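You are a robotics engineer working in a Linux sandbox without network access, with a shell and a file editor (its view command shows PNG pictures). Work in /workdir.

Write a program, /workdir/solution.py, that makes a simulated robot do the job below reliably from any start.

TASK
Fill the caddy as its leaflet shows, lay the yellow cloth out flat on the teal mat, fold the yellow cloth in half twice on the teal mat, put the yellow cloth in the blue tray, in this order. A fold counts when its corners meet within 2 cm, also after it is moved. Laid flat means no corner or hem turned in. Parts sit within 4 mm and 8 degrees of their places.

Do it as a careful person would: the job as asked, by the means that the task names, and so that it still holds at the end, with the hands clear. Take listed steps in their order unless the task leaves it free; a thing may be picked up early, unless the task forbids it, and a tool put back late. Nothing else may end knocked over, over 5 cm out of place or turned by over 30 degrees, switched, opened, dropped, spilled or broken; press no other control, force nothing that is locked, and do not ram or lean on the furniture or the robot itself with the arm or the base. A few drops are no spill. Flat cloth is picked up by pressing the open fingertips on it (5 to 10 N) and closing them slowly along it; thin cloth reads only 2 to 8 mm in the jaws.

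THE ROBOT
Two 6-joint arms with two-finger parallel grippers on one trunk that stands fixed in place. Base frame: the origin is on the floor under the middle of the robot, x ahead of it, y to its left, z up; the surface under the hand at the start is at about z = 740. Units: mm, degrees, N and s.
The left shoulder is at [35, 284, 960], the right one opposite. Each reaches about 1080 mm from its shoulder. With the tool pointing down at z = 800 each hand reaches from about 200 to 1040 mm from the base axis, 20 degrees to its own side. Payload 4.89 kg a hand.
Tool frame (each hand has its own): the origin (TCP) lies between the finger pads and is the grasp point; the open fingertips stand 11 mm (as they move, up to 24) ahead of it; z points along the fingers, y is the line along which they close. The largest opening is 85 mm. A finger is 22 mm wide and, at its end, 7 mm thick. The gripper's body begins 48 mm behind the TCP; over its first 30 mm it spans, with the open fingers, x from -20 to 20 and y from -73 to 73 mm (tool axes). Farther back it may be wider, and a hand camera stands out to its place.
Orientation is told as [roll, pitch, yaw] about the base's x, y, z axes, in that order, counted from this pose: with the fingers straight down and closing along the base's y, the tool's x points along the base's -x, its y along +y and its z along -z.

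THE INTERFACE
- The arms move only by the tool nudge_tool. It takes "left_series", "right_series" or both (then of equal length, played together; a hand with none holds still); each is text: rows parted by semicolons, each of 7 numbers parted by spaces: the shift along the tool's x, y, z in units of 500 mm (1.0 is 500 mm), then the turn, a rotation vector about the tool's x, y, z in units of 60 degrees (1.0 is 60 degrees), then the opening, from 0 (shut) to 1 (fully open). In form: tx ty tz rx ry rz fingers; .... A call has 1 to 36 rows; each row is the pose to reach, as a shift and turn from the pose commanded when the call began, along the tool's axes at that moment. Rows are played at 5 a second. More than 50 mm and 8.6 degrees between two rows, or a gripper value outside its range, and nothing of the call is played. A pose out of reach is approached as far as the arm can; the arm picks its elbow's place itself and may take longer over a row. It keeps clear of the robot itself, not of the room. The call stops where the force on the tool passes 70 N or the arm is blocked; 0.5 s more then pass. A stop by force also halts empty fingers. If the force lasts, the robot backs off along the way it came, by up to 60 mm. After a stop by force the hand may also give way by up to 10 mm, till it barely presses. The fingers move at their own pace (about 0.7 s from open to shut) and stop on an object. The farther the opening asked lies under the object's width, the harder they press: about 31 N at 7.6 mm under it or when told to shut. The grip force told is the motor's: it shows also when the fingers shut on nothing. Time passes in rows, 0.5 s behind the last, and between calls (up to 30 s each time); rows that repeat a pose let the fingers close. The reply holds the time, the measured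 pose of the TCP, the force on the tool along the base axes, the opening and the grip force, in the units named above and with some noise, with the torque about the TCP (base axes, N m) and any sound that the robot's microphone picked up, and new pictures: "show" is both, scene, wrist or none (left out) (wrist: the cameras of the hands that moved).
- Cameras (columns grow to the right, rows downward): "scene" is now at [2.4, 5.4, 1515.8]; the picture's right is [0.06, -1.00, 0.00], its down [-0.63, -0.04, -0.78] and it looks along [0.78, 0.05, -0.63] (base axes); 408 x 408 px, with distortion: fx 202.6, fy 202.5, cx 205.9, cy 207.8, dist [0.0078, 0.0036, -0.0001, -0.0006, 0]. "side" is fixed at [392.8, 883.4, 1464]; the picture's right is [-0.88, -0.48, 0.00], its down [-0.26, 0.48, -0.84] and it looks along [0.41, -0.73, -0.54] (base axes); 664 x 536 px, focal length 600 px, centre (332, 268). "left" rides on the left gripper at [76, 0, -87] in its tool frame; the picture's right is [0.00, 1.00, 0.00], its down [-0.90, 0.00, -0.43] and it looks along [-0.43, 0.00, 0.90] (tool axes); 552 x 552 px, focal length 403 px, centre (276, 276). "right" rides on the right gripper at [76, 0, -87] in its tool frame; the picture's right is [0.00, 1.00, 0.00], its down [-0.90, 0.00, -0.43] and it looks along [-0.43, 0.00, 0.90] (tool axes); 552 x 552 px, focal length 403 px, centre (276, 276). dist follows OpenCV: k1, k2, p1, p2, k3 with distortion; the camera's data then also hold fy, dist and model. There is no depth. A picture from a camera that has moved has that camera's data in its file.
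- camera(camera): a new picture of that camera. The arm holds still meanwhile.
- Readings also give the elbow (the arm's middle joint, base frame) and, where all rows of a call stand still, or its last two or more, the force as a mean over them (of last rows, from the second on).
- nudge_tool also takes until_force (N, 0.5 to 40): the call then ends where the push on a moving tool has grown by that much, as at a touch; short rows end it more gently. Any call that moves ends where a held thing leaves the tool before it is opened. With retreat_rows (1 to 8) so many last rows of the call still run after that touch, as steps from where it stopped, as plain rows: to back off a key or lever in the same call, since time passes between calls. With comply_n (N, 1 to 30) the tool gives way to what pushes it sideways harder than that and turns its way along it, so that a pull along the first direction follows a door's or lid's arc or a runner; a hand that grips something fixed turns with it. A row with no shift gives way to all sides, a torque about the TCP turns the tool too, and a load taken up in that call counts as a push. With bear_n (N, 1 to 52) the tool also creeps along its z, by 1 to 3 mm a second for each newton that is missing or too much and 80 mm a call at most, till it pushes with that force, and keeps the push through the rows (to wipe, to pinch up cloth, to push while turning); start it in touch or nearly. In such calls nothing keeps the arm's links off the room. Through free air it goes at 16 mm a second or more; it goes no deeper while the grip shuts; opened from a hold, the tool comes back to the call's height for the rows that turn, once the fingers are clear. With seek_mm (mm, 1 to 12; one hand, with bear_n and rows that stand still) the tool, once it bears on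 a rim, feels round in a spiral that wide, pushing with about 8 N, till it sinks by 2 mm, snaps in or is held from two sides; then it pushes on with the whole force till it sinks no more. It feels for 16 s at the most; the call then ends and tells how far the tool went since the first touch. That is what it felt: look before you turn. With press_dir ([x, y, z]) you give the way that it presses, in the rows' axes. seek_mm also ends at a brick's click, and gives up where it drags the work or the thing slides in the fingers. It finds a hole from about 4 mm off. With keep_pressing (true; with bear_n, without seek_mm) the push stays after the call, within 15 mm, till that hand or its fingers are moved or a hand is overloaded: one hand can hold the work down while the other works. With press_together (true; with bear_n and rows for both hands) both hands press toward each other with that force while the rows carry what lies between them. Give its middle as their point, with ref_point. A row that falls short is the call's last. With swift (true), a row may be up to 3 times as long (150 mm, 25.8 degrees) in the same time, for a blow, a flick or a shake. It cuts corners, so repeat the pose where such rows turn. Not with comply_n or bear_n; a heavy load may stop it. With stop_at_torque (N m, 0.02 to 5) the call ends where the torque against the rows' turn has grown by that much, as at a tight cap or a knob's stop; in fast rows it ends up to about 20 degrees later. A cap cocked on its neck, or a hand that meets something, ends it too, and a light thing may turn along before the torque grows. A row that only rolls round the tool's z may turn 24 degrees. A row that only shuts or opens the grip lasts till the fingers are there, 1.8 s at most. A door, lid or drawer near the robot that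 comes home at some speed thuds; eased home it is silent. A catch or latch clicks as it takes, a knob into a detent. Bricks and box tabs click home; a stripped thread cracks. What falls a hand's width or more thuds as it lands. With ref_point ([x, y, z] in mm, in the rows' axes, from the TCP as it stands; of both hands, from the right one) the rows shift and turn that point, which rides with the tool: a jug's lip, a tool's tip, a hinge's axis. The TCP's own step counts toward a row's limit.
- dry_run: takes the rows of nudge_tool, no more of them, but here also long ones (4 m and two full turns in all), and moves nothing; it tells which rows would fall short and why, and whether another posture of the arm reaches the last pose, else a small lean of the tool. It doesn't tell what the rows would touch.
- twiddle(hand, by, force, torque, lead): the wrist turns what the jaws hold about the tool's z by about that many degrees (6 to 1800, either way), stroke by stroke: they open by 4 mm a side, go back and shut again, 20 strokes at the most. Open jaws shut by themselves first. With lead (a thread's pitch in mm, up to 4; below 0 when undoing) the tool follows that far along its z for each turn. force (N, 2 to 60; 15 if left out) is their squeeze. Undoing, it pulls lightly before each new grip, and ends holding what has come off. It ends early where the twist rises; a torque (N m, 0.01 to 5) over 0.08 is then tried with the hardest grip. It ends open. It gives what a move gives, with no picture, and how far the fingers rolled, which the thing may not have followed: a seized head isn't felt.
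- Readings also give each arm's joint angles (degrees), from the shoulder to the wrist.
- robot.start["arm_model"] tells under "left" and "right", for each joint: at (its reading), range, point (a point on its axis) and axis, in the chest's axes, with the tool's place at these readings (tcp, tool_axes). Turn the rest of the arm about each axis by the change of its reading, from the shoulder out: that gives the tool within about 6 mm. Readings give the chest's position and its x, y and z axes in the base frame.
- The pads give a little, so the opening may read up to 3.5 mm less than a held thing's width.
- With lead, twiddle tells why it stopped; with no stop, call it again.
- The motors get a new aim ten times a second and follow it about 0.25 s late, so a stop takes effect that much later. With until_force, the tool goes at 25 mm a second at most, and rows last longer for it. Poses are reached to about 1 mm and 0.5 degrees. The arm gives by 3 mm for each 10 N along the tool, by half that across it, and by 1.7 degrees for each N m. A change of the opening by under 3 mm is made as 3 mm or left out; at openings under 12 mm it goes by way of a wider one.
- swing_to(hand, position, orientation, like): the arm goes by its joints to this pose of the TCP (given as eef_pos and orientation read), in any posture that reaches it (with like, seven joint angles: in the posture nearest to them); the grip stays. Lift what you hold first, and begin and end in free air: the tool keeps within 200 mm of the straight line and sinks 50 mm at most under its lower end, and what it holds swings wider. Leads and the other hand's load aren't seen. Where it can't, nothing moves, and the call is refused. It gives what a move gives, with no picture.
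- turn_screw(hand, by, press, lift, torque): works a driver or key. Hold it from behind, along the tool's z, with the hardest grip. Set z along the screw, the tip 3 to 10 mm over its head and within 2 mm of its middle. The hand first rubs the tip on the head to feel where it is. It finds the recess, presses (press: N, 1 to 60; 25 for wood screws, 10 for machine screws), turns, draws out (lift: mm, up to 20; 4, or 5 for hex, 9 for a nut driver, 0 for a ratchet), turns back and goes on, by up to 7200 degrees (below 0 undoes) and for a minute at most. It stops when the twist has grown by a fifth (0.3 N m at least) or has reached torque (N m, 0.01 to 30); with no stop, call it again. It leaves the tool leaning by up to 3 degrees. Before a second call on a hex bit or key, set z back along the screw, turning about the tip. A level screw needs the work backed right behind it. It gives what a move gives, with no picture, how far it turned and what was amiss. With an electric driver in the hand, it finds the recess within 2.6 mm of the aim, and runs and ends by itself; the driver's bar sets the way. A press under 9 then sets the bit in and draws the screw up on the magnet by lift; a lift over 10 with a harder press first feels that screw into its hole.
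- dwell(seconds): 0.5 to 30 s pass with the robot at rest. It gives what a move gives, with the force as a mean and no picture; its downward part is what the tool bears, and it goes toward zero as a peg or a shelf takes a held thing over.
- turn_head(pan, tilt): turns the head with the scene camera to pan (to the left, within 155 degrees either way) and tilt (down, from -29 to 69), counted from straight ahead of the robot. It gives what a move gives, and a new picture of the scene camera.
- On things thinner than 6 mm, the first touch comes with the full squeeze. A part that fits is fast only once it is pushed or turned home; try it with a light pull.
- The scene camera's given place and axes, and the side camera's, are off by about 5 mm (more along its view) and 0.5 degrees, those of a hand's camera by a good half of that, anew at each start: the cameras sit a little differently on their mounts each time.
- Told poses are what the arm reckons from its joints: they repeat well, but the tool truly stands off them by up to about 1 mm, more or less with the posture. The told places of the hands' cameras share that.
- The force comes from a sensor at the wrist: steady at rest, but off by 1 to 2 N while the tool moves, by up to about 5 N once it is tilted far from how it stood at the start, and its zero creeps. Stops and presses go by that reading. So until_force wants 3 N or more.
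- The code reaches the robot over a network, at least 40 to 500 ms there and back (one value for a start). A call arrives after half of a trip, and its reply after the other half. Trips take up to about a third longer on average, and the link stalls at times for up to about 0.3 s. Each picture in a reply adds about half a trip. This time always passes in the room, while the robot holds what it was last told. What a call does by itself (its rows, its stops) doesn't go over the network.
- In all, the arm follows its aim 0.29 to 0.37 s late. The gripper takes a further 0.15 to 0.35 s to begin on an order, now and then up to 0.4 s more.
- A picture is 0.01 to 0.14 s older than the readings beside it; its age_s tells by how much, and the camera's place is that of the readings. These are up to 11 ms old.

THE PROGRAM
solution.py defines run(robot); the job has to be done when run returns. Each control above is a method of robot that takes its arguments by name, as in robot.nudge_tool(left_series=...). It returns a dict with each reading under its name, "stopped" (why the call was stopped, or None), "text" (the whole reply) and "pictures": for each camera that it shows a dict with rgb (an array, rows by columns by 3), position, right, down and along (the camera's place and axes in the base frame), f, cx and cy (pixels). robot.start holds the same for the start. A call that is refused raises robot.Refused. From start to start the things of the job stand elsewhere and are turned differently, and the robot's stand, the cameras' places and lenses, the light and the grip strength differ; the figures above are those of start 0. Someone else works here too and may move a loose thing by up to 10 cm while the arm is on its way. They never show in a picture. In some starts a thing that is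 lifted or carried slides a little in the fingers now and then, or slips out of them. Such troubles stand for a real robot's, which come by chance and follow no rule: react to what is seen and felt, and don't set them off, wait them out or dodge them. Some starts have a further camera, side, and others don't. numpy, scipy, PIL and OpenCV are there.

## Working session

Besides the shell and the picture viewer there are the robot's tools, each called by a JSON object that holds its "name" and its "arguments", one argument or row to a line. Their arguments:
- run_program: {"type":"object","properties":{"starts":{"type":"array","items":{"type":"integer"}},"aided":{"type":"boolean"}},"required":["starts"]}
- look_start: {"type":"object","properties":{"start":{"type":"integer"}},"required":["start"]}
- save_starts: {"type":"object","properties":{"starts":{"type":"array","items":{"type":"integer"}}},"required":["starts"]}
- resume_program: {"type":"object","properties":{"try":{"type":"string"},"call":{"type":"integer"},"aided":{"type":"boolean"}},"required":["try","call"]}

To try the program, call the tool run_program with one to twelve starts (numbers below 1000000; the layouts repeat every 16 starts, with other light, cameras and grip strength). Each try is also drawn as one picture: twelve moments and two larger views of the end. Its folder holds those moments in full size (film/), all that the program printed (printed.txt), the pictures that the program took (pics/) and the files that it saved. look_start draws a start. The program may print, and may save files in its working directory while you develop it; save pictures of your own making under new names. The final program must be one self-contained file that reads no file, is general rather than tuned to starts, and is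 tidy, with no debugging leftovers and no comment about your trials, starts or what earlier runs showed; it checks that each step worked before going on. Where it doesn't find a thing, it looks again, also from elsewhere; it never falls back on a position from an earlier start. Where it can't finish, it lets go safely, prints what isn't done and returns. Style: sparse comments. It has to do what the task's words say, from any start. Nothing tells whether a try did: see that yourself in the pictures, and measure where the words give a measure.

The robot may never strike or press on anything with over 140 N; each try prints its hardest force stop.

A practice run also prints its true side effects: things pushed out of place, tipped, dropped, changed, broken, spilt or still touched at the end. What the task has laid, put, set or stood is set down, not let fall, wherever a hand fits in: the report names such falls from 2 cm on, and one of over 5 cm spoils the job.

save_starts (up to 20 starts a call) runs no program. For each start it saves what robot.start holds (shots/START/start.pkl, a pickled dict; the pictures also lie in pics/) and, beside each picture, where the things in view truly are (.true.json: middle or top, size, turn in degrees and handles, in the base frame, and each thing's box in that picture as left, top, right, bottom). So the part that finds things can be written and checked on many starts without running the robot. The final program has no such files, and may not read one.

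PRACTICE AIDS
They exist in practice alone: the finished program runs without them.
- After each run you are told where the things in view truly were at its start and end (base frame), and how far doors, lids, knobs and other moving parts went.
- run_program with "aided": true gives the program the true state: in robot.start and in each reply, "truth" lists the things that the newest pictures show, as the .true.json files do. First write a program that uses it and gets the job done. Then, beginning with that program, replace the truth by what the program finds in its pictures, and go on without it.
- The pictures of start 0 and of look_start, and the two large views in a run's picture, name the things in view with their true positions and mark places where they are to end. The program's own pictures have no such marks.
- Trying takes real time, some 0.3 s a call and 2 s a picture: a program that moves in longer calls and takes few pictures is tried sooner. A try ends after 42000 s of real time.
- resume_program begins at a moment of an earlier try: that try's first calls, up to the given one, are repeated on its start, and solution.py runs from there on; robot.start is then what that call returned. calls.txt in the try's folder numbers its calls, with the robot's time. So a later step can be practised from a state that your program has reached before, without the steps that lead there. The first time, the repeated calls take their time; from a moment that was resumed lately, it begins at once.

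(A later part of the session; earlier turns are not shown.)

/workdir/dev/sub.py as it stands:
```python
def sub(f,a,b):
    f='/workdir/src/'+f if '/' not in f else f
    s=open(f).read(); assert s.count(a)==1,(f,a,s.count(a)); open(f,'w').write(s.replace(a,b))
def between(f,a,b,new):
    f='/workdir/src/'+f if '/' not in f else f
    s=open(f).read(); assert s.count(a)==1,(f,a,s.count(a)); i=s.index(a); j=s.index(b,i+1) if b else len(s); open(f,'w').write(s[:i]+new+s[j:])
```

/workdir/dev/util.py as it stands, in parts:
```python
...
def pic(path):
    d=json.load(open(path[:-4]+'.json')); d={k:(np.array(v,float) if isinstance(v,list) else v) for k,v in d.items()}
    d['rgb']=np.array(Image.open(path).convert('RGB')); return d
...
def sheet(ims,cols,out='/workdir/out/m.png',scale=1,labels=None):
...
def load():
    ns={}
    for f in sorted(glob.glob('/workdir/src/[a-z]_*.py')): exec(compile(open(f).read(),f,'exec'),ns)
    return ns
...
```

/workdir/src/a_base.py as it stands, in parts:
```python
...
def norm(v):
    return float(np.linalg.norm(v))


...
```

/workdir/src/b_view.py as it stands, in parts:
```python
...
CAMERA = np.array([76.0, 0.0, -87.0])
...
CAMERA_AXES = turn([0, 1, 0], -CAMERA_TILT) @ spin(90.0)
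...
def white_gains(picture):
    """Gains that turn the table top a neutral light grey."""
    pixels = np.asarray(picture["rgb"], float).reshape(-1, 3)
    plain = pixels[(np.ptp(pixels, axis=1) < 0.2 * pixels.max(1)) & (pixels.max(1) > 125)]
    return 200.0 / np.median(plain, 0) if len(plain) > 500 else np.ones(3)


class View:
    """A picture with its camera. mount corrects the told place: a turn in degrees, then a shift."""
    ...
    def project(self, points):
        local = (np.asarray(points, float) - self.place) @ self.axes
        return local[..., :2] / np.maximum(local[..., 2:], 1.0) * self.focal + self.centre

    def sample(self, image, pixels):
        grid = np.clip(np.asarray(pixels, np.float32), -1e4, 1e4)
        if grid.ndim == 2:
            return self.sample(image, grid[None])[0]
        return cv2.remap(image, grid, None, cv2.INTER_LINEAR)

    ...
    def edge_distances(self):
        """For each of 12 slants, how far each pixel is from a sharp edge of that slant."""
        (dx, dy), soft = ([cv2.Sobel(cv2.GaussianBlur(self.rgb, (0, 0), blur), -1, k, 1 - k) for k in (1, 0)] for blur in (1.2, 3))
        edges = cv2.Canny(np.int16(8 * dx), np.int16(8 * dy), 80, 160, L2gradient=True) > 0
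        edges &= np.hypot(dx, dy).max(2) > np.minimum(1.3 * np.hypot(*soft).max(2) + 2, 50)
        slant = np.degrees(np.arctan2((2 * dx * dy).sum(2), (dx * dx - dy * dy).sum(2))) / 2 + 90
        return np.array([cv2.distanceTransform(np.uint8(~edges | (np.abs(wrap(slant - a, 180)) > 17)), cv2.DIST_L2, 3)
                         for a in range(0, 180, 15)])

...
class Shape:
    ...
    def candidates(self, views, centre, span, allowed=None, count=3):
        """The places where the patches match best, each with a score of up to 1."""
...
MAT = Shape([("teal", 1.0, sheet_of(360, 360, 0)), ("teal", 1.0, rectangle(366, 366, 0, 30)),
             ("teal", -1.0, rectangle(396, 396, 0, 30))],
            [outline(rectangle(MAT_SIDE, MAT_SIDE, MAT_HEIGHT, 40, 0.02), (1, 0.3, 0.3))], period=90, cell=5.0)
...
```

```bash
cd /workdir/dev; python3 - <<'E'
from sub import *
sub('b_view.py','''        (dx, dy), soft = ([cv2.Sobel(cv2.GaussianBlur(self.rgb, (0, 0), blur), -1, k, 1 - k) for k in (1, 0)] for blur in (1.2, 3))
''','''        blurred = (cv2.GaussianBlur(self.rgb, (0, 0), blur) for blur in (1.2, 3))
        (dx, dy), soft = ([cv2.Sobel(image, -1, k, 1 - k) for k in (1, 0)] for image in blurred)
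''')
E
cat mock.py | head -60; python3 clean.py; timeout 550 python3 mock.py 0,6,11 | tail -20
```

```text
import sys,pickle,time,traceback; sys.path.insert(0,'/workdir/dev')
from util import *
from scipy.spatial.transform import Rotation as Ro
N=load(); globals().update(N); VERB=sys.argv[2:3]==['v']
N['note']=lambda *a,**k: VERB and print(*[str(x)[:150] for x in a]) if str(a[0]) not in('press','closed','stretch') else None
def box(c,a,b): return np.array(c)+np.array([[-1,1],[-1,-1],[1,-1],[1,1]])*[a/2,b/2]
def balls(arm,pose):
    A=axes_of(pose); b=hand_balls(50)[-5:]; c=pose[:3]-arm.tool*A[:,2]; out=at(toward(arm.bearing(c)),0); ac=np.cross(UP,out); link=unit(np.cross(A[:,2],ac))
    w2=c-arm.wrist*link; w1=w2-arm.offset*ac*.95; inn=unit(w2-w1); v=w1-arm.base; r,z=v@out,v[2]; d=min(np.hypot(r,z),816)
    a=np.arctan2(z,r)+np.arccos(np.clip((425**2+d*d-392**2)/(2*425*d),-1,1)); el=arm.base+425*(np.cos(a)*out+np.sin(a)*UP)
    P=[c-15*A[:,2],c+35*A[:,2],w2-15*link,w2+35*link,w1-15*inn,w1+45*inn]+[w1+t*(el-w1) for t in(.2,.4,.6,.8,1)]
    return np.vstack([np.c_[b[:,:3]@A.T+pose[:3],b[:,3]],np.c_[P,np.full(len(P),46)]])
class Mock:
    def __init__(s,start):
        s.start=pickle.load(open(f'/workdir/shots/{start}/start.pkl','rb')); s.T=truth(start); s.y0=s.T['teal mat']['top'][1]
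        s.P={h:pose_of(s.start[h+'_eef_pos']) for h in HANDS}; s.g={h:85. for h in HANDS}; s.n=0; s.arms={h:Arm(s.start,h) for h in HANDS}; s.t=0; s.bad={}; s.taut=335
    Refused=KeyboardInterrupt
    def rep(s,stopped=None):
        r={'stopped':stopped,'text':''}
        for h in HANDS:
            p=s.P[h]; tip=backed(p,-tip_ahead(s.g[h]))[2]-11*abs(axes_of(p)[2,0])
            r.update({h+'_eef_pos':p[:3],h+'_orientation':[p[5],-p[4],p[3]],h+'_finger_gap':max(s.g[h],2.),h+'_wrist_force':[0,0,max(0,743-tip)/.3*(p[0]>585)],h+'_ft_torque':[0,0,0],h+'_gripper_force':0})
        return r
    def flag(s,what,v):
        k=(what,'/'.join(f'{f.name}:{f.lineno}' for f in traceback.extract_stack() if f.name not in('<module>','one','run','nudge_tool','flag','play','move','go','g','spread','check'))[-60:]); s.bad[k]=round(min(s.bad.get(k,1e9),v))
    def nudge_tool(s,until_force=None,**k):
        s.n+=1; R={h:np.array([list(map(float,r.split())) for r in k[h+'_series'].split(';')]) for h in HANDS if h+'_series' in k}; P0=dict(s.P)
        n=len(next(iter(R.values()))); assert n<=36 and all(len(r)==n for r in R.values()); s.t+=.8
        for i in range(n):
            s.t+=.2
            for h in R:
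                r=R[h][i]; A=axes_of(P0[h]); last=s.P[h]
                p=pose_with(P0[h][:3]+A@r[:3]*500,A@Ro.from_rotvec(r[3:6]*60,degrees=True).as_matrix())
                assert norm(p[:3]-last[:3])<=50 and np.degrees(Ro.from_matrix(axes_of(p).T@axes_of(last)).magnitude())<=8.6,(p,last)
                sp,roll=s.arms[h].solve(p)
                if sp<0 or abs(roll)>170: s.flag('REACH'+h,min(sp,170-abs(roll)))
                s.P[h]=p; s.g[h]=r[6]*85
                if p[2]<950 and p[0]>600 and (c:=s.b.clearance([p],round(s.g[h],-1))[0])<8: s.flag('room'+h,c)
            W=[balls(s.arms[h],s.P[h]) for h in HANDS]
            d=(np.linalg.norm(W[0][:,None,:3]-W[1][:,:3],axis=2)-W[0][:,3:]-W[1][:,3]).min()
            if d<35: s.flag('hands',d)
            if until_force and (any(s.rep()[h+'_wrist_force'][2]>3 for h in R) or len(R)>1 and s.P['left'][2]>1000 and norm(s.P['left'][:3]-s.P['right'][:3])>s.taut): return s.rep('force')
        return s.rep()
    def camera(s,camera):
        p=s.P[camera]; A=axes_of(p); C=A@CAMERA_AXES; pos=p[:3]+A@CAMERA
        pic=dict(rgb=np.full((552,552,3),200,np.uint8),position=pos,right=C[:,0],down=C[:,1],along=C[:,2],f=403.,cx=276.,cy=276.)
        v=View(pic)
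        for poly,z,col in ((box((820,s.y0),380,380),742,(30,130,130)),(box((730,s.y0-335),220,220),755,(40,80,170)),(s.c+(820,s.y0),743,(210,180,50))):
            cv2.fillPoly(pic['rgb'],[(v.project(np.c_[poly,np.full(len(poly),z)])*16).astype(np.int32)],col,cv2.LINE_AA,4)
        return {**s.rep(),'pictures':{camera:pic}}
def one(start):
    m=Mock(start); b=m.b=Bench(m); T=m.T; y0=m.y0; b.rig.gains={h:np.ones(3) for h in HANDS}; b.rig.mounts={h:np.zeros(6) for h in HANDS}
    b.mat=stand((820,y0),740); b.tray=stand((730,y0-335),740); b.edge=-240.
    b.caddy=stand(T["pouring caddy"]["centre"],740,T["pouring caddy"]["yaw"]); b.block=stand(T["rod block"]["centre"],740,T["rod block"]["yaw"])
    for p in b.parts: w=placed(p.seat,b.caddy); p.where=stand(w,w[2],b.caddy[3])
    c=np.array(T['yellow cloth']['own_corners'])[:,:2]-(820,y0); m.c=np.array([c[3],c[3]+80*toward(heading(c[0]-c[3])-15),c[0],c[1],c[1]+(60,40),c[3]+(35,-90)])
    C=Cloth(b); F=C.fingers; yc=C.lane
    def hook(o,name,fn,before=False):
        f=getattr(o,name)
        def g(*a,**k):
2209 lines; longest 129 ; >130: 0
never used: set() False
    hands fold:356/take_hem:222/hem_at_edge:198/watch_edge:85/watch:79 34
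    hands _stack:406/take_hem:240/slide_hem:185/slide_to:192/slide:130 32
    roomleft put_away:414/lay_in_tray:432/slip_out:204 7
    roomright put_away:414/lay_in_tray:432/slip_out:204 7
slide [-48.   0.] 0; slide [-64.   0.] 0; slide [-60.   0.] 0; see 89 239; slide [-91.  -0.] 0; see 113 300; slide [-30. -13.] -90; see 138 367; slide [0. 0.] 180; slide [-91.  -0.] 0; slide [-8.  0.] 0; 
start 6 200.0 ok 217 568 7
    hands y_flat:316/take_hem:240/slide_hem:185/slide_to:192/slide:130 28
    hands flat:316/take_hem:222/hem_at_edge:198/watch_edge:85/watch:79 28
    hands fold:356/take_hem:222/hem_at_edge:198/watch_edge:85/watch:79 34
    hands _stack:406/take_hem:240/slide_hem:185/slide_to:192/slide:130 33
    roomleft put_away:414/lay_in_tray:432/slip_out:204 7
    roomright put_away:414/lay_in_tray:432/slip_out:204 7
slide [-48.   0.] 0; slide [-64.   0.] 0; slide [-60.   0.] 0; see 90 240; slide [-91.  -0.] 0; see 114 301; slide [-30.  12.] 90; see 139 369; slide [0. 0.] 180; slide [-92.   0.] 0; slide [-8. -0.] 0; 
start 11 -200.0 ok 205 542 6
    hands y_flat:316/take_hem:240/slide_hem:185/slide_to:192/slide:130 28
    hands flat:316/take_hem:222/hem_at_edge:198/watch_edge:85/watch:79 28
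    hands fold:356/take_hem:222/hem_at_edge:198/watch_edge:85/watch:79 34
    roomleft fold_again:400/fold:380/sweep:175 6
    roomright put_away:414/lay_in_tray:431/sweep:175 8
    roomright put_away:414/lay_in_tray:432/slip_out:204 6
```

{"name": "run_program", "arguments": {
  "starts": [102,103,104,105,106,107,108,109,110,111,112,113]
}}

```text
start 102: the program ran to its end; ended at 1008 s after 392 calls; force stops 0; side effects: none; picture: runs/075_start102/film.png
truly, at the start (base frame, mm): pouring caddy middle [906.0, 602.0, 762.0], turned -97.0 degrees; three-well mould middle [874.0, 244.0, 750.0], turned -80.0 degrees; pink silicone cup middle [783.0, 276.0, 773.0], turned 179.0 degrees; pink mica pot middle [906.0, 110.0, 762.0], turned -49.0 degrees; pink stirring rod middle [685.0, 500.0, 800.0], turned -28.0 degrees; white silicone cup middle [688.0, 347.0, 773.0], turned -108.0 degrees; white mica pot middle [723.0, 63.0, 762.0], turned -12.0 degrees; white stirring rod middle [712.0, 550.0, 800.0], turned -28.0 degrees; yellow cloth middle [959.0, -151.0, 762.0], its own corners [[894.0, -136.0, 741.0], [931.0, -242.0, 756.0], [1002.0, -158.0, 767.0], [1000.0, -22.0, 741.0]], 25% lying open; teal mat top [820.0, 200.0, 742.0], turned -90.0 degrees; pour tray top [730.0, -135.0, 744.0], turned -90.0 degrees; rod block middle [698.0, 525.0, 757.0], turned -118.0 degrees; blue tray middle [730.0, -135.0, 751.0], turned -90.0 degrees
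truly, at the end (base frame, mm): pouring caddy middle [906.0, 602.0, 762.0], turned -97.0 degrees; three-well mould middle [860.0, 607.0, 760.0], turned -97.0 degrees; pink silicone cup middle [957.0, 674.0, 783.0], turned -137.0 degrees; pink mica pot middle [869.0, 693.0, 772.0], turned 12.0 degrees; pink stirring rod middle [959.0, 619.0, 807.0], turned 105.0 degrees; white silicone cup middle [938.0, 519.0, 783.0], turned -84.0 degrees; white mica pot middle [849.0, 521.0, 772.0], turned 62.0 degrees; white stirring rod middle [953.0, 572.0, 807.0], turned 95.0 degrees; yellow cloth middle [729.0, -134.0, 746.0], its own corners [[803.0, -202.0, 746.0], [804.0, -200.0, 745.0], [800.0, -201.0, 745.0], [802.0, -203.0, 746.0]], 27% lying open; teal mat top [820.0, 200.0, 742.0], turned -90.0 degrees; pour tray top [730.0, -135.0, 744.0], turned -90.0 degrees; rod block middle [698.0, 525.0, 757.0], turned -118.0 degrees; blue tray middle [730.0, -135.0, 751.0], turned -90.0 degrees

start 103: the program ran to its end; ended at 771 s after 330 calls; force stops 0; side effects: none; picture: runs/075_start103/film.png
truly, at the start (base frame, mm): pouring caddy middle [879.0, 517.0, 762.0], turned 165.0 degrees; three-well mould middle [808.0, -54.0, 750.0], turned -15.0 degrees; pink silicone cup middle [690.0, 229.0, 773.0], turned 69.0 degrees; pink mica pot middle [920.0, 185.0, 762.0], turned 30.0 degrees; pink stirring rod middle [651.0, 403.0, 800.0], turned -15.0 degrees; white silicone cup middle [761.0, 112.0, 773.0], turned -66.0 degrees; white mica pot middle [865.0, 99.0, 762.0], turned 176.0 degrees; white stirring rod middle [665.0, 457.0, 800.0], turned -15.0 degrees; yellow cloth middle [971.0, -245.0, 762.0], its own corners [[905.0, -247.0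, 753.0], [953.0, -346.0, 748.0], [910.0, -248.0, 756.0], [1039.0, -139.0, 741.0]], 21% lying open; teal mat top [820.0, 100.0, 742.0], turned -90.0 degrees; pour tray top [730.0, -235.0, 744.0], turned -90.0 degrees; rod block middle [658.0, 430.0, 757.0], turned -105.0 degrees; blue tray middle [730.0, -235.0, 751.0], turned -90.0 degrees
truly, at the end (base frame, mm): pouring caddy middle [879.0, 517.0, 762.0], turned 165.0 degrees; three-well mould middle [891.0, 562.0, 760.0], turned 165.0 degrees; pink silicone cup middle [943.0, 457.0, 783.0], turned 94.0 degrees; pink mica pot middle [974.0, 541.0, 772.0], turned 55.0 degrees; pink stirring rod middle [890.0, 463.0, 807.0], turned 1.0 degrees; white silicone cup middle [792.0, 496.0, 783.0], turned -40.0 degrees; white mica pot middle [807.0, 584.0, 772.0], turned -159.0 degrees; white stirring rod middle [842.0, 475.0, 807.0], turned 0.0 degrees; yellow cloth middle [732.0, -236.0, 746.0], its own corners [[799.0, -311.0, 745.0], [805.0, -307.0, 745.0], [806.0, -301.0, 746.0], [800.0, -308.0, 748.0]], 27% lying open; teal mat top [820.0, 100.0, 742.0], turned -90.0 degrees; pour tray top [730.0, -235.0, 744.0], turned -90.0 degrees; rod block middle [658.0, 430.0, 757.0], turned -105.0 degrees; blue tray middle [730.0, -235.0, 751.0], turned -90.0 degrees

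start 104: the program ran to its end; ended at 791 s after 349 calls; force stops 0; side effects: none; picture: runs/075_start104/film.png
truly, at the start (base frame, mm): pouring caddy middle [869.0, 429.0, 762.0], turned 25.0 degrees; three-well mould middle [798.0, 189.0, 750.0], turned 57.0 degrees; pink silicone cup middle [678.0, 8.0, 773.0], turned -138.0 degrees; pink mica pot middle [901.0, 15.0, 762.0], turned -165.0 degrees; pink stirring rod middle [659.0, 371.0, 800.0], turned -9.0 degrees; white silicone cup middle [646.0, 181.0, 773.0], turned 12.0 degrees; white mica pot middle [792.0, 15.0, 762.0], turned 128.0 degrees; white stirring rod middle [667.0, 426.0, 800.0], turned -9.0 degrees; yellow cloth middle [955.0, -251.0, 757.0], its own corners [[892.0, -263.0, 741.0], [957.0, -366.0, 741.0], [973.0, -349.0, 762.0], [1005.0, -122.0, 742.0]], 31% lying open; teal mat top [820.0, 50.0, 742.0], turned -90.0 degrees; pour tray top [730.0, -285.0, 744.0], turned -90.0 degrees; rod block middle [663.0, 398.0, 757.0], turned -99.0 degrees; blue tray middle [730.0, -285.0, 751.0], turned -90.0 degrees
truly, at the end (base frame, mm): pouring caddy middle [869.0, 429.0, 762.0], turned 25.0 degrees; three-well mould middle [889.0, 387.0, 760.0], turned 25.0 degrees; pink silicone cup middle [781.0, 434.0, 783.0], turned -103.0 degrees; pink mica pot middle [811.0, 350.0, 772.0], turned -140.0 degrees; pink stirring rod middle [827.0, 465.0, 807.0], turned -34.0 degrees; white silicone cup middle [922.0, 500.0, 783.0], turned 38.0 degrees; white mica pot middle [967.0, 423.0, 772.0], turned 153.0 degrees; white stirring rod middle [869.0, 484.0, 807.0], turned -43.0 degrees; yellow cloth middle [730.0, -287.0, 746.0], its own corners [[799.0, -359.0,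 745.0], [801.0, -357.0, 750.0], [803.0, -355.0, 750.0], [798.0, -351.0, 746.0]], 27% lying open; teal mat top [820.0, 50.0, 742.0], turned -90.0 degrees; pour tray top [730.0, -285.0, 744.0], turned -90.0 degrees; rod block middle [663.0, 398.0, 757.0], turned -99.0 degrees; blue tray middle [730.0, -285.0, 751.0], turned -90.0 degrees

start 105: the program ran to its end; ended at 1002 s after 373 calls; force stops 0; side effects: none; picture: runs/075_start105/film.png
truly, at the start (base frame, mm): pouring caddy middle [871.0, 410.0, 762.0], turned 151.0 degrees; three-well mould middle [885.0, -43.0, 750.0], turned -154.0 degrees; pink silicone cup middle [823.0, 49.0, 773.0], turned -89.0 degrees; pink mica pot middle [836.0, 208.0, 762.0], turned -71.0 degrees; pink stirring rod middle [677.0, 318.0, 800.0], turned 17.0 degrees; white silicone cup middle [763.0, -40.0, 773.0], turned -80.0 degrees; white mica pot middle [896.0, 91.0, 762.0], turned 126.0 degrees; white stirring rod middle [661.0, 372.0, 800.0], turned 17.0 degrees; yellow cloth middle [960.0, -227.0, 759.0], its own corners [[908.0, -252.0, 744.0], [992.0, -316.0, 742.0], [963.0, -274.0, 775.0], [976.0, -96.0, 741.0]], 27% lying open; teal mat top [820.0, 100.0, 742.0], turned -90.0 degrees; pour tray top [730.0, -235.0, 744.0], turned -90.0 degrees; rod block middle [669.0, 345.0, 757.0], turned -73.0 degrees; blue tray middle [730.0, -235.0, 751.0], turned -90.0 degrees
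truly, at the end (base frame, mm): pouring caddy middle [871.0, 410.0, 762.0], turned 151.0 degrees; three-well mould middle [893.0, 451.0, 760.0], turned 151.0 degrees; pink silicone cup middle [918.0, 336.0, 783.0], turned -68.0 degrees; pink mica pot middle [969.0, 410.0, 772.0], turned -61.0 degrees; pink stirring rod middle [867.0, 355.0, 807.0], turned 27.0 degrees; white silicone cup middle [782.0, 411.0, 783.0], turned -49.0 degrees; white mica pot middle [818.0, 493.0, 772.0], turned 136.0 degrees; white stirring rod middle [825.0, 378.0, 807.0], turned 37.0 degrees; yellow cloth middle [728.0, -238.0, 746.0], its own corners [[798.0, -308.0, 747.0], [792.0, -312.0, 746.0], [800.0, -309.0, 746.0], [800.0, -306.0, 747.0]], 26% lying open; teal mat top [820.0, 100.0, 742.0], turned -90.0 degrees; pour tray top [730.0, -235.0, 744.0], turned -90.0 degrees; rod block middle [669.0, 345.0, 757.0], turned -73.0 degrees; blue tray middle [730.0, -235.0, 751.0], turned -90.0 degrees

start 106: the program ran to its end; ended at 833 s after 345 calls; force stops 0; side effects: none; picture: runs/075_start106/film.png
truly, at the start (base frame, mm): pouring caddy middle [911.0, 379.0, 762.0], turned -98.0 degrees; three-well mould middle [624.0, -85.0, 750.0], turned -128.0 degrees; pink silicone cup middle [897.0, -70.0, 773.0], turned -158.0 degrees; pink mica pot middle [830.0, 149.0, 762.0], turned 12.0 degrees; pink stirring rod middle [684.0, 283.0, 800.0], turned 15.0 degrees; white silicone cup middle [740.0, -137.0, 773.0], turned -103.0 degrees; white mica pot middle [758.0, -47.0, 762.0], turned -63.0 degrees; white stirring rod middle [669.0, 338.0, 800.0], turned 15.0 degrees; yellow cloth middle [938.0, -380.0, 765.0], its own corners [[866.0,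 -401.0, 742.0], [942.0, -492.0, 746.0], [889.0, -453.0, 769.0], [926.0, -274.0, 741.0]], 21% lying open; teal mat top [820.0, 0.0, 742.0], turned -90.0 degrees; pour tray top [730.0, -335.0, 744.0], turned -90.0 degrees; blue tray middle [730.0, -335.0, 751.0], turned -90.0 degrees; rod block middle [676.0, 311.0, 757.0], turned -75.0 degrees
truly, at the end (base frame, mm): pouring caddy middle [911.0, 379.0, 762.0], turned -98.0 degrees; three-well mould middle [865.0, 385.0, 760.0], turned -97.0 degrees; pink silicone cup middle [963.0, 450.0, 783.0], turned -87.0 degrees; pink mica pot middle [876.0, 470.0, 772.0], turned 75.0 degrees; pink stirring rod middle [964.0, 396.0, 807.0], turned 154.0 degrees; white silicone cup middle [943.0, 295.0, 783.0], turned -47.0 degrees; white mica pot middle [853.0, 299.0, 772.0], turned 49.0 degrees; white stirring rod middle [958.0, 349.0, 807.0], turned 138.0 degrees; yellow cloth middle [729.0, -342.0, 746.0], its own corners [[797.0, -413.0, 747.0], [795.0, -417.0, 745.0], [796.0, -416.0, 745.0], [802.0, -410.0, 746.0]], 27% lying open; teal mat top [820.0, 0.0, 742.0], turned -90.0 degrees; pour tray top [730.0, -335.0, 744.0], turned -90.0 degrees; rod block middle [676.0, 311.0, 757.0], turned -75.0 degrees; blue tray middle [730.0, -335.0, 751.0], turned -90.0 degrees

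start 107: the program ran to its end; ended at 958 s after 359 calls; force stops 0; side effects: none; picture: runs/075_start107/film.png
truly, at the start (base frame, mm): pouring caddy middle [874.0, 144.0, 762.0], turned 143.0 degrees; three-well mould middle [943.0, -182.0, 750.0], turned -42.0 degrees; pink silicone cup middle [784.0, -338.0, 773.0], turned 67.0 degrees; pink mica pot middle [784.0, -256.0, 762.0], turned 27.0 degrees; pink stirring rod middle [630.0, 22.0, 800.0], turned -5.0 degrees; white silicone cup middle [872.0, -64.0, 773.0], turned 111.0 degrees; white mica pot middle [771.0, -146.0, 762.0], turned 103.0 degrees; white stirring rod middle [635.0, 78.0, 800.0], turned -5.0 degrees; yellow cloth middle [1008.0, -530.0, 767.0], its own corners [[928.0, -543.0, 749.0], [989.0, -647.0, 748.0], [1004.0, -607.0, 780.0], [997.0, -400.0, 741.0]], 21% lying open; teal mat top [820.0, -200.0, 742.0], turned -90.0 degrees; pour tray top [730.0, -535.0, 744.0], turned -90.0 degrees; rod block middle [633.0, 50.0, 757.0], turned -95.0 degrees; blue tray middle [730.0, -535.0, 751.0], turned -90.0 degrees
truly, at the end (base frame, mm): pouring caddy middle [874.0, 144.0, 762.0], turned 143.0 degrees; three-well mould middle [902.0, 181.0, 760.0], turned 144.0 degrees; pink silicone cup middle [911.0, 64.0, 783.0], turned 91.0 degrees; pink mica pot middle [971.0, 130.0, 772.0], turned 59.0 degrees; pink stirring rod middle [863.0, 90.0, 807.0], turned 18.0 degrees; white silicone cup middle [785.0, 157.0, 783.0], turned 125.0 degrees; white mica pot middle [833.0, 233.0, 772.0], turned 126.0 degrees; white stirring rod middle [824.0, 118.0, 807.0], turned 29.0 degrees; yellow cloth middle [727.0, -532.0, 747.0], its own corners [[803.0, -467.0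, 745.0], [800.0, -463.0, 745.0], [793.0, -457.0, 746.0], [788.0, -461.0, 745.0]], 27% lying open; teal mat top [820.0, -200.0, 742.0], turned -90.0 degrees; pour tray top [730.0, -535.0, 744.0], turned -90.0 degrees; blue tray middle [730.0, -535.0, 751.0], turned -90.0 degrees; rod block middle [633.0, 50.0, 757.0], turned -95.0 degrees

start 108: the program ran to its end; ended at 875 s after 375 calls; force stops 0; side effects: none; picture: runs/075_start108/film.png
truly, at the start (base frame, mm): pouring caddy middle [889.0, 602.0, 762.0], turned 113.0 degrees; three-well mould middle [864.0, 256.0, 750.0], turned 130.0 degrees; pink silicone cup middle [755.0, 335.0, 773.0], turned -108.0 degrees; pink mica pot middle [757.0, 64.0, 762.0], turned 136.0 degrees; pink stirring rod middle [675.0, 451.0, 800.0], turned -3.0 degrees; white silicone cup middle [638.0, 193.0, 773.0], turned 22.0 degrees; white mica pot middle [764.0, 219.0, 762.0], turned 32.0 degrees; white stirring rod middle [678.0, 507.0, 800.0], turned -3.0 degrees; yellow cloth middle [1006.0, -96.0, 763.0], its own corners [[933.0, -108.0, 741.0], [1002.0, -208.0, 748.0], [972.0, -177.0, 767.0], [1030.0, 46.0, 745.0]], 23% lying open; teal mat top [820.0, 200.0, 742.0], turned -90.0 degrees; pour tray top [730.0, -135.0, 744.0], turned -90.0 degrees; blue tray middle [730.0, -135.0, 751.0], turned -90.0 degrees; rod block middle [676.0, 479.0, 757.0], turned -93.0 degrees
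truly, at the end (base frame, mm): pouring caddy middle [889.0, 602.0, 762.0], turned 113.0 degrees; three-well mould middle [932.0, 621.0, 760.0], turned 113.0 degrees; pink silicone cup middle [881.0, 514.0, 783.0], turned -125.0 degrees; pink mica pot middle [965.0, 542.0, 772.0], turned 128.0 degrees; pink stirring rod middle [852.0, 561.0, 807.0], turned -10.0 degrees; white silicone cup middle [820.0, 657.0, 783.0], turned 94.0 degrees; white mica pot middle [898.0, 699.0, 772.0], turned 125.0 degrees; white stirring rod middle [833.0, 605.0, 807.0], turned -20.0 degrees; yellow cloth middle [726.0, -142.0, 746.0], its own corners [[796.0, -215.0, 746.0], [789.0, -217.0, 745.0], [791.0, -217.0, 747.0], [792.0, -215.0, 746.0]], 27% lying open; teal mat top [820.0, 200.0, 742.0], turned -90.0 degrees; pour tray top [730.0, -135.0, 744.0], turned -90.0 degrees; rod block middle [676.0, 479.0, 757.0], turned -93.0 degrees; blue tray middle [730.0, -135.0, 751.0], turned -90.0 degrees

start 109: the program ran to its end; ended at 1386 s after 617 calls; force stops 0; side effects: none; picture: runs/075_start109/film.png
truly, at the start (base frame, mm): pouring caddy middle [886.0, 447.0, 762.0], turned -160.0 degrees; three-well mould middle [793.0, -15.0, 750.0], turned 20.0 degrees; pink silicone cup middle [831.0, 171.0, 773.0], turned 139.0 degrees; pink mica pot middle [658.0, 106.0, 762.0], turned -159.0 degrees; pink stirring rod middle [658.0, 333.0, 800.0], turned 21.0 degrees; white silicone cup middle [937.0, 131.0, 773.0], turned -99.0 degrees; white mica pot middle [703.0, 209.0, 762.0], turned -118.0 degrees; white stirring rod middle [637.0, 385.0, 800.0], turned 21.0 degrees; yellow cloth middle [985.0, -227.0, 764.0], its own corners [[918.0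, -233.0, 741.0], [997.0, -319.0, 745.0], [968.0, -317.0, 741.0], [972.0, -110.0, 741.0]], 20% lying open; teal mat top [820.0, 100.0, 742.0], turned -90.0 degrees; pour tray top [730.0, -235.0, 744.0], turned -90.0 degrees; rod block middle [648.0, 359.0, 757.0], turned -69.0 degrees; blue tray middle [730.0, -235.0, 751.0], turned -90.0 degrees
truly, at the end (base frame, mm): pouring caddy middle [886.0, 447.0, 762.0], turned -160.0 degrees; three-well mould middle [870.0, 491.0, 760.0], turned -160.0 degrees; pink silicone cup middle [974.0, 434.0, 783.0], turned 160.0 degrees; pink mica pot middle [951.0, 520.0, 772.0], turned -117.0 degrees; pink stirring rod middle [925.0, 408.0, 807.0], turned 81.0 degrees; white silicone cup middle [828.0, 381.0, 783.0], turned -79.0 degrees; white mica pot middle [789.0, 463.0, 772.0], turned -98.0 degrees; white stirring rod middle [881.0, 392.0, 807.0], turned 91.0 degrees; yellow cloth middle [729.0, -239.0, 746.0], its own corners [[800.0, -309.0, 746.0], [795.0, -312.0, 745.0], [796.0, -313.0, 748.0], [798.0, -310.0, 747.0]], 26% lying open; teal mat top [820.0, 100.0, 742.0], turned -90.0 degrees; pour tray top [730.0, -235.0, 744.0], turned -90.0 degrees; rod block middle [648.0, 359.0, 757.0], turned -69.0 degrees; blue tray middle [730.0, -235.0, 751.0], turned -90.0 degrees

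start 110: the program ran to its end; ended at 1053 s after 440 calls; force stops 0; side effects: none; picture: runs/075_start110/film.png
truly, at the start (base frame, mm): pouring caddy middle [852.0, 527.0, 762.0], turned -167.0 degrees; three-well mould middle [892.0, 170.0, 750.0], turned 21.0 degrees; pink silicone cup middle [903.0, 333.0, 773.0], turned 5.0 degrees; pink mica pot middle [736.0, 61.0, 762.0], turned -141.0 degrees; pink stirring rod middle [666.0, 520.0, 800.0], turned -9.0 degrees; white silicone cup middle [732.0, 235.0, 773.0], turned -31.0 degrees; white mica pot middle [846.0, 250.0, 762.0], turned 179.0 degrees; white stirring rod middle [674.0, 576.0, 800.0], turned -9.0 degrees; yellow cloth middle [996.0, -112.0, 762.0], its own corners [[936.0, -151.0, 743.0], [1026.0, -217.0, 753.0], [964.0, -186.0, 774.0], [970.0, 19.0, 748.0]], 21% lying open; teal mat top [820.0, 200.0, 742.0], turned -90.0 degrees; pour tray top [730.0, -135.0, 744.0], turned -90.0 degrees; rod block middle [670.0, 548.0, 757.0], turned -99.0 degrees; blue tray middle [730.0, -135.0, 751.0], turned -90.0 degrees
truly, at the end (base frame, mm): pouring caddy middle [852.0, 527.0, 762.0], turned -167.0 degrees; three-well mould middle [842.0, 572.0, 760.0], turned -167.0 degrees; pink silicone cup middle [938.0, 504.0, 783.0], turned 18.0 degrees; pink mica pot middle [926.0, 592.0, 772.0], turned -98.0 degrees; pink stirring rod middle [887.0, 483.0, 807.0], turned 24.0 degrees; white silicone cup middle [786.0, 469.0, 783.0], turned -17.0 degrees; white mica pot middle [758.0, 554.0, 772.0], turned -129.0 degrees; white stirring rod middle [839.0, 473.0, 807.0], turned 24.0 degrees; yellow cloth middle [729.0, -140.0, 746.0], its own corners [[797.0, -212.0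, 747.0], [798.0, -213.0, 745.0], [800.0, -211.0, 745.0], [802.0, -208.0, 746.0]], 26% lying open; teal mat top [820.0, 200.0, 742.0], turned -90.0 degrees; pour tray top [730.0, -135.0, 744.0], turned -90.0 degrees; rod block middle [670.0, 548.0, 757.0], turned -99.0 degrees; blue tray middle [730.0, -135.0, 751.0], turned -90.0 degrees

start 111: the program ran to its end; ended at 867 s after 348 calls; force stops 0; side effects: none; picture: runs/075_start111/film.png
truly, at the start (base frame, mm): pouring caddy middle [871.0, 593.0, 762.0], turned -161.0 degrees; three-well mould middle [952.0, 239.0, 750.0], turned -116.0 degrees; pink silicone cup middle [835.0, 294.0, 773.0], turned -148.0 degrees; pink mica pot middle [855.0, 54.0, 762.0], turned 171.0 degrees; pink stirring rod middle [637.0, 447.0, 800.0], turned 10.0 degrees; white silicone cup middle [746.0, 198.0, 773.0], turned -65.0 degrees; white mica pot middle [663.0, 286.0, 762.0], turned 60.0 degrees; white stirring rod middle [627.0, 502.0, 800.0], turned 10.0 degrees; yellow cloth middle [981.0, -69.0, 762.0], its own corners [[916.0, -93.0, 746.0], [994.0, -179.0, 744.0], [926.0, -133.0, 783.0], [1003.0, 41.0, 743.0]], 21% lying open; teal mat top [820.0, 200.0, 742.0], turned -90.0 degrees; pour tray top [730.0, -135.0, 744.0], turned -90.0 degrees; rod block middle [632.0, 475.0, 757.0], turned -80.0 degrees; blue tray middle [730.0, -135.0, 751.0], turned -90.0 degrees
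truly, at the end (base frame, mm): pouring caddy middle [871.0, 593.0, 762.0], turned -161.0 degrees; three-well mould middle [856.0, 637.0, 760.0], turned -161.0 degrees; pink silicone cup middle [958.0, 579.0, 783.0], turned -129.0 degrees; pink mica pot middle [936.0, 665.0, 772.0], turned -149.0 degrees; pink stirring rod middle [910.0, 554.0, 807.0], turned 49.0 degrees; white silicone cup middle [811.0, 527.0, 783.0], turned -36.0 degrees; white mica pot middle [773.0, 609.0, 772.0], turned 90.0 degrees; white stirring rod middle [864.0, 538.0, 807.0], turned 70.0 degrees; yellow cloth middle [730.0, -140.0, 746.0], its own corners [[798.0, -212.0, 747.0], [799.0, -213.0, 745.0], [800.0, -212.0, 746.0], [802.0, -210.0, 746.0]], 26% lying open; teal mat top [820.0, 200.0, 742.0], turned -90.0 degrees; pour tray top [730.0, -135.0, 744.0], turned -90.0 degrees; rod block middle [632.0, 475.0, 757.0], turned -80.0 degrees; blue tray middle [730.0, -135.0, 751.0], turned -90.0 degrees

start 112: the program ran to its end; ended at 798 s after 345 calls; force stops 0; side effects: none; picture: runs/075_start112/film.png
truly, at the start (base frame, mm): pouring caddy middle [871.0, 415.0, 762.0], turned 125.0 degrees; three-well mould middle [823.0, -18.0, 750.0], turned 68.0 degrees; pink silicone cup middle [654.0, -118.0, 773.0], turned -98.0 degrees; pink mica pot middle [838.0, 134.0, 762.0], turned 105.0 degrees; pink stirring rod middle [633.0, 283.0, 800.0], turned 4.0 degrees; white silicone cup middle [962.0, 85.0, 773.0], turned 92.0 degrees; white mica pot middle [765.0, 91.0, 762.0], turned -23.0 degrees; white stirring rod middle [629.0, 339.0, 800.0], turned 4.0 degrees; yellow cloth middle [979.0, -329.0, 760.0], its own corners [[910.0, -360.0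, 743.0], [994.0, -433.0, 750.0], [1000.0, -312.0, 784.0], [946.0, -191.0, 741.0]], 27% lying open; teal mat top [820.0, 0.0, 742.0], turned -90.0 degrees; pour tray top [730.0, -335.0, 744.0], turned -90.0 degrees; blue tray middle [730.0, -335.0, 751.0], turned -90.0 degrees; rod block middle [631.0, 311.0, 757.0], turned -86.0 degrees
truly, at the end (base frame, mm): pouring caddy middle [871.0, 415.0, 762.0], turned 125.0 degrees; three-well mould middle [910.0, 442.0, 760.0], turned 125.0 degrees; pink silicone cup middle [882.0, 327.0, 783.0], turned -76.0 degrees; pink mica pot middle [960.0, 372.0, 772.0], turned 90.0 degrees; pink stirring rod middle [844.0, 366.0, 807.0], turned 9.0 degrees; white silicone cup middle [792.0, 456.0, 783.0], turned 78.0 degrees; white mica pot middle [860.0, 513.0, 772.0], turned -28.0 degrees; white stirring rod middle [817.0, 406.0, 807.0], turned -1.0 degrees; yellow cloth middle [722.0, -331.0, 746.0], its own corners [[788.0, -256.0, 745.0], [790.0, -260.0, 748.0], [791.0, -261.0, 747.0], [796.0, -261.0, 747.0]], 26% lying open; teal mat top [820.0, 0.0, 742.0], turned -90.0 degrees; pour tray top [730.0, -335.0, 744.0], turned -90.0 degrees; rod block middle [631.0, 311.0, 757.0], turned -86.0 degrees; blue tray middle [730.0, -335.0, 751.0], turned -90.0 degrees

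start 113: the program ran to its end; ended at 858 s after 374 calls; force stops 0; side effects: none; picture: runs/075_start113/film.png
truly, at the start (base frame, mm): pouring caddy middle [867.0, 452.0, 762.0], turned -172.0 degrees; three-well mould middle [768.0, 32.0, 750.0], turned -7.0 degrees; pink silicone cup middle [750.0, 111.0, 773.0], turned 74.0 degrees; pink mica pot middle [704.0, -55.0, 762.0], turned 145.0 degrees; pink stirring rod middle [663.0, 392.0, 800.0], turned -19.0 degrees; white silicone cup middle [860.0, 281.0, 773.0], turned 78.0 degrees; white mica pot middle [760.0, 190.0, 762.0], turned -24.0 degrees; white stirring rod middle [681.0, 445.0, 800.0], turned -19.0 degrees; yellow cloth middle [964.0, -273.0, 759.0], its own corners [[906.0, -261.0, 741.0], [949.0, -367.0, 741.0], [938.0, -366.0, 764.0], [1051.0, -158.0, 741.0]], 28% lying open; teal mat top [820.0, 100.0, 742.0], turned -90.0 degrees; pour tray top [730.0, -235.0, 744.0], turned -90.0 degrees; blue tray middle [730.0, -235.0, 751.0], turned -90.0 degrees; rod block middle [672.0, 418.0, 757.0], turned -109.0 degrees
truly, at the end (base frame, mm): pouring caddy middle [867.0, 452.0, 762.0], turned -172.0 degrees; three-well mould middle [860.0, 497.0, 760.0], turned -172.0 degrees; pink silicone cup middle [950.0, 421.0, 783.0], turned 92.0 degrees; pink mica pot middle [945.0, 509.0, 772.0], turned -167.0 degrees; pink stirring rod middle [897.0, 405.0, 807.0], turned 19.0 degrees; white silicone cup middle [795.0, 399.0, 783.0], turned 85.0 degrees; white mica pot middle [775.0, 486.0, 772.0], turned 34.0 degrees; white stirring rod middle [850.0, 399.0, 807.0], turned 29.0 degrees; yellow cloth middle [731.0, -240.0, 746.0], its own corners [[799.0, -312.0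, 746.0], [799.0, -313.0, 745.0], [799.0, -313.0, 748.0], [802.0, -312.0, 747.0]], 26% lying open; teal mat top [820.0, 100.0, 742.0], turned -90.0 degrees; pour tray top [730.0, -235.0, 744.0], turned -90.0 degrees; rod block middle [672.0, 418.0, 757.0], turned -109.0 degrees; blue tray middle [730.0, -235.0, 751.0], turned -90.0 degrees
```

```bash
cd /workdir; cp solution.py dev/old/clean_075.py; cp -r src dev/old/src_075; ls runs/075_start109; ls runs/075_start109/pics | tail -8; ls runs/075_start109/film; cat runs/075_start1*/printed.txt | head; sed -n 300,306p runs/075_start109/calls.txt | cut -c1-220; cat dev/util.py
```

```text
calls.txt
film
film.png
pics
printed.txt
solution.py
655_right.json
655_right.png
666_right.json
666_right.png
674_right.json
674_right.png
676_right.json
676_right.png
00_0s.png
01_42s.png
02_98s.png
03_146s.png
04_216s.png
05_337s.png
06_470s.png
07_723s.png
08_848s.png
09_994s.png
10_1228s.png
11_1386s.png
300 659.5 s nudge_tool
301 659.6 s camera
302 661.0 s nudge_tool
303 666.0 s nudge_tool
304 667.3 s nudge_tool
305 669.1 s nudge_tool
306 671.4 s nudge_tool
import json,glob,numpy as np,cv2
from PIL import Image
def pic(path):
    d=json.load(open(path[:-4]+'.json')); d={k:(np.array(v,float) if isinstance(v,list) else v) for k,v in d.items()}
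    d['rgb']=np.array(Image.open(path).convert('RGB')); return d
def truth(s):
    T={}
    for f in glob.glob(f'/workdir/shots/{s}/pics/*.true.json'):
        for t in json.load(open(f))['things']: T[t['name']]=t
    return T
def sheet(ims,cols,out='/workdir/out/m.png',scale=1,labels=None):
    ims=[np.array(Image.open(i).convert('RGB')) if isinstance(i,str) else i for i in ims]
    ims=[np.dstack([i]*3) if i.ndim==2 else i for i in ims]
    ims=[cv2.resize(np.ascontiguousarray(i).astype(np.uint8),None,fx=scale,fy=scale,interpolation=cv2.INTER_AREA if scale<1 else cv2.INTER_CUBIC) for i in ims]
    h=max(i.shape[0] for i in ims);w=max(i.shape[1] for i in ims)
    S=np.zeros((h*((len(ims)-1)//cols+1),w*cols,3),np.uint8)
    for k,i in enumerate(ims):
        if labels: cv2.putText(i,str(labels[k]),(4,16),0,.5,(255,0,0),2)
        S[k//cols*h:k//cols*h+i.shape[0],k%cols*w:k%cols*w+i.shape[1]]=i
    Image.fromarray(S).save(out)
def load():
    ns={}
    for f in sorted(glob.glob('/workdir/src/[a-z]_*.py')): exec(compile(open(f).read(),f,'exec'),ns)
    return ns
def draw(view,pts,im=None,col=(0,255,0),k=1):
    if im is None: im=cv2.resize(view.rgb.astype(np.uint8),None,fx=k,fy=k,interpolation=cv2.INTER_CUBIC)
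    for u,v in view.project(pts):
        if abs(u)<1e4 and abs(v)<1e4: cv2.circle(im,(int(((u+.5)*k-.5)*16),int(((v+.5)*k-.5)*16)),16,col,-1,cv2.LINE_AA,4)
    return im
def picof(run):
    recs=[json.loads(l) for l in open(f'/workdir/runs/{run}/truth.jsonl')]
    ns=[r['n'] for r in recs for c in r.get('cam',{})]
    ps=[p for p in sorted(glob.glob(f'/workdir/runs/{run}/pics/*.png'),key=lambda p:int(p.split('/')[-1].split('_')[0])) if not p.split('/')[-1].startswith('000_')]
    return dict(zip(ns,ps)),{r['n']:r for r in recs}
def pics_by_call(run):
    recs=[json.loads(l) for l in open(f'/workdir/runs/{run}/truth.jsonl')]
    order=[(r['n'],c) for r in recs for c in r.get('cam',{})]
    ps=[p for p in sorted(glob.glob(f'/workdir/runs/{run}/pics/*.png'),key=lambda p:int(p.split('/')[-1].split('_')[0])) if not p.split('/')[-1].startswith('000_')]
    return dict(zip(order,ps))
```

```bash
cd /workdir/dev; cat > stages.py <<'E'
import sys,os
from util import *
N=load(); globals().update(N)
ims=[];lab=[]
for d in sorted(glob.glob(f'/workdir/runs/{sys.argv[1]}_start*'),key=lambda d:int(d.split('start')[-1])):
    ps=sorted(glob.glob(d+'/pics/*.png'),key=lambda p:int(p.split('/')[-1].split('_')[0]))
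    first=[View(pic(p),white_gains(pic(p))) for p in ps if '/000_' in p and 'side' not in p]
    w,_=next(MAT.candidates(first,np.array([800.,0,740]),600)); y0=round(w[1]/50)*50
    sees=[]
    for a,b in zip(ps,ps[1:]):
        if a.endswith('left.png') and b.endswith('right.png') and '/000_' not in a:
            A,B=(json.load(open(p[:-4]+'.json')) for p in (a,b))
            def z(J):
                C=np.column_stack([J[k] for k in('right','down','along')]); T=C@CAMERA_AXES.T; return np.array(J['position'])-T@CAMERA,T
            (pa,Ta),(pb,Tb)=z(A),z(B)
            if abs(norm(pa-pb)-220)<25 and abs(pa[2]-1000)<25 and pa[0]>600: sees.append((a,b))
    print(d.split('/')[-1],y0,[s[0].split('/')[-1][:3] for s in sees])
    for a,b in (sees[-3:] if len(sys.argv)<3 else sees if d.endswith(sys.argv[2]) else []):
        g=np.arange(-205,205.,1.6); X_,Y_=np.meshgrid(820-g,y0-g,indexing='ij'); P=np.dstack([X_,Y_,np.full(X_.shape,743.)])
        V=[View(pic(p),white_gains(pic(p)),gap=85) for p in (a,b)]
        I=[v.sample(v.rgb,v.project(P)) for v in V]; K=[v.sample(v.clear,v.project(P))[...,None] for v in V]
        W=[K[0]*(1+(Y_>y0)[...,None]*50),K[1]*(1+(Y_<=y0)[...,None]*50)]
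        ims.append(((I[0]*W[0]+I[1]*W[1])/(W[0]+W[1]+1e-6)).clip(0,255)); lab.append(d.split('start')[-1]+':'+a.split('/')[-1][:3])
sheet(ims,6,labels=lab)
E
python3 stages.py 075
```

```text
075_start102 200 ['342', '370', '401']
075_start103 100 ['275', '304', '334']
075_start104 50 ['297', '326', '357']
075_start105 100 ['296', '354', '384']
075_start106 0 ['291', '320', '349']
075_start107 -200 ['298', '327', '357']
075_start108 200 ['324', '353', '382']
075_start109 100 ['578', '605', '634']
075_start110 200 ['340', '393', '421', '451']
075_start111 200 ['296', '325', '355']
075_start112 0 ['279', '308', '338']
075_start113 100 ['323', '351', '381']
```

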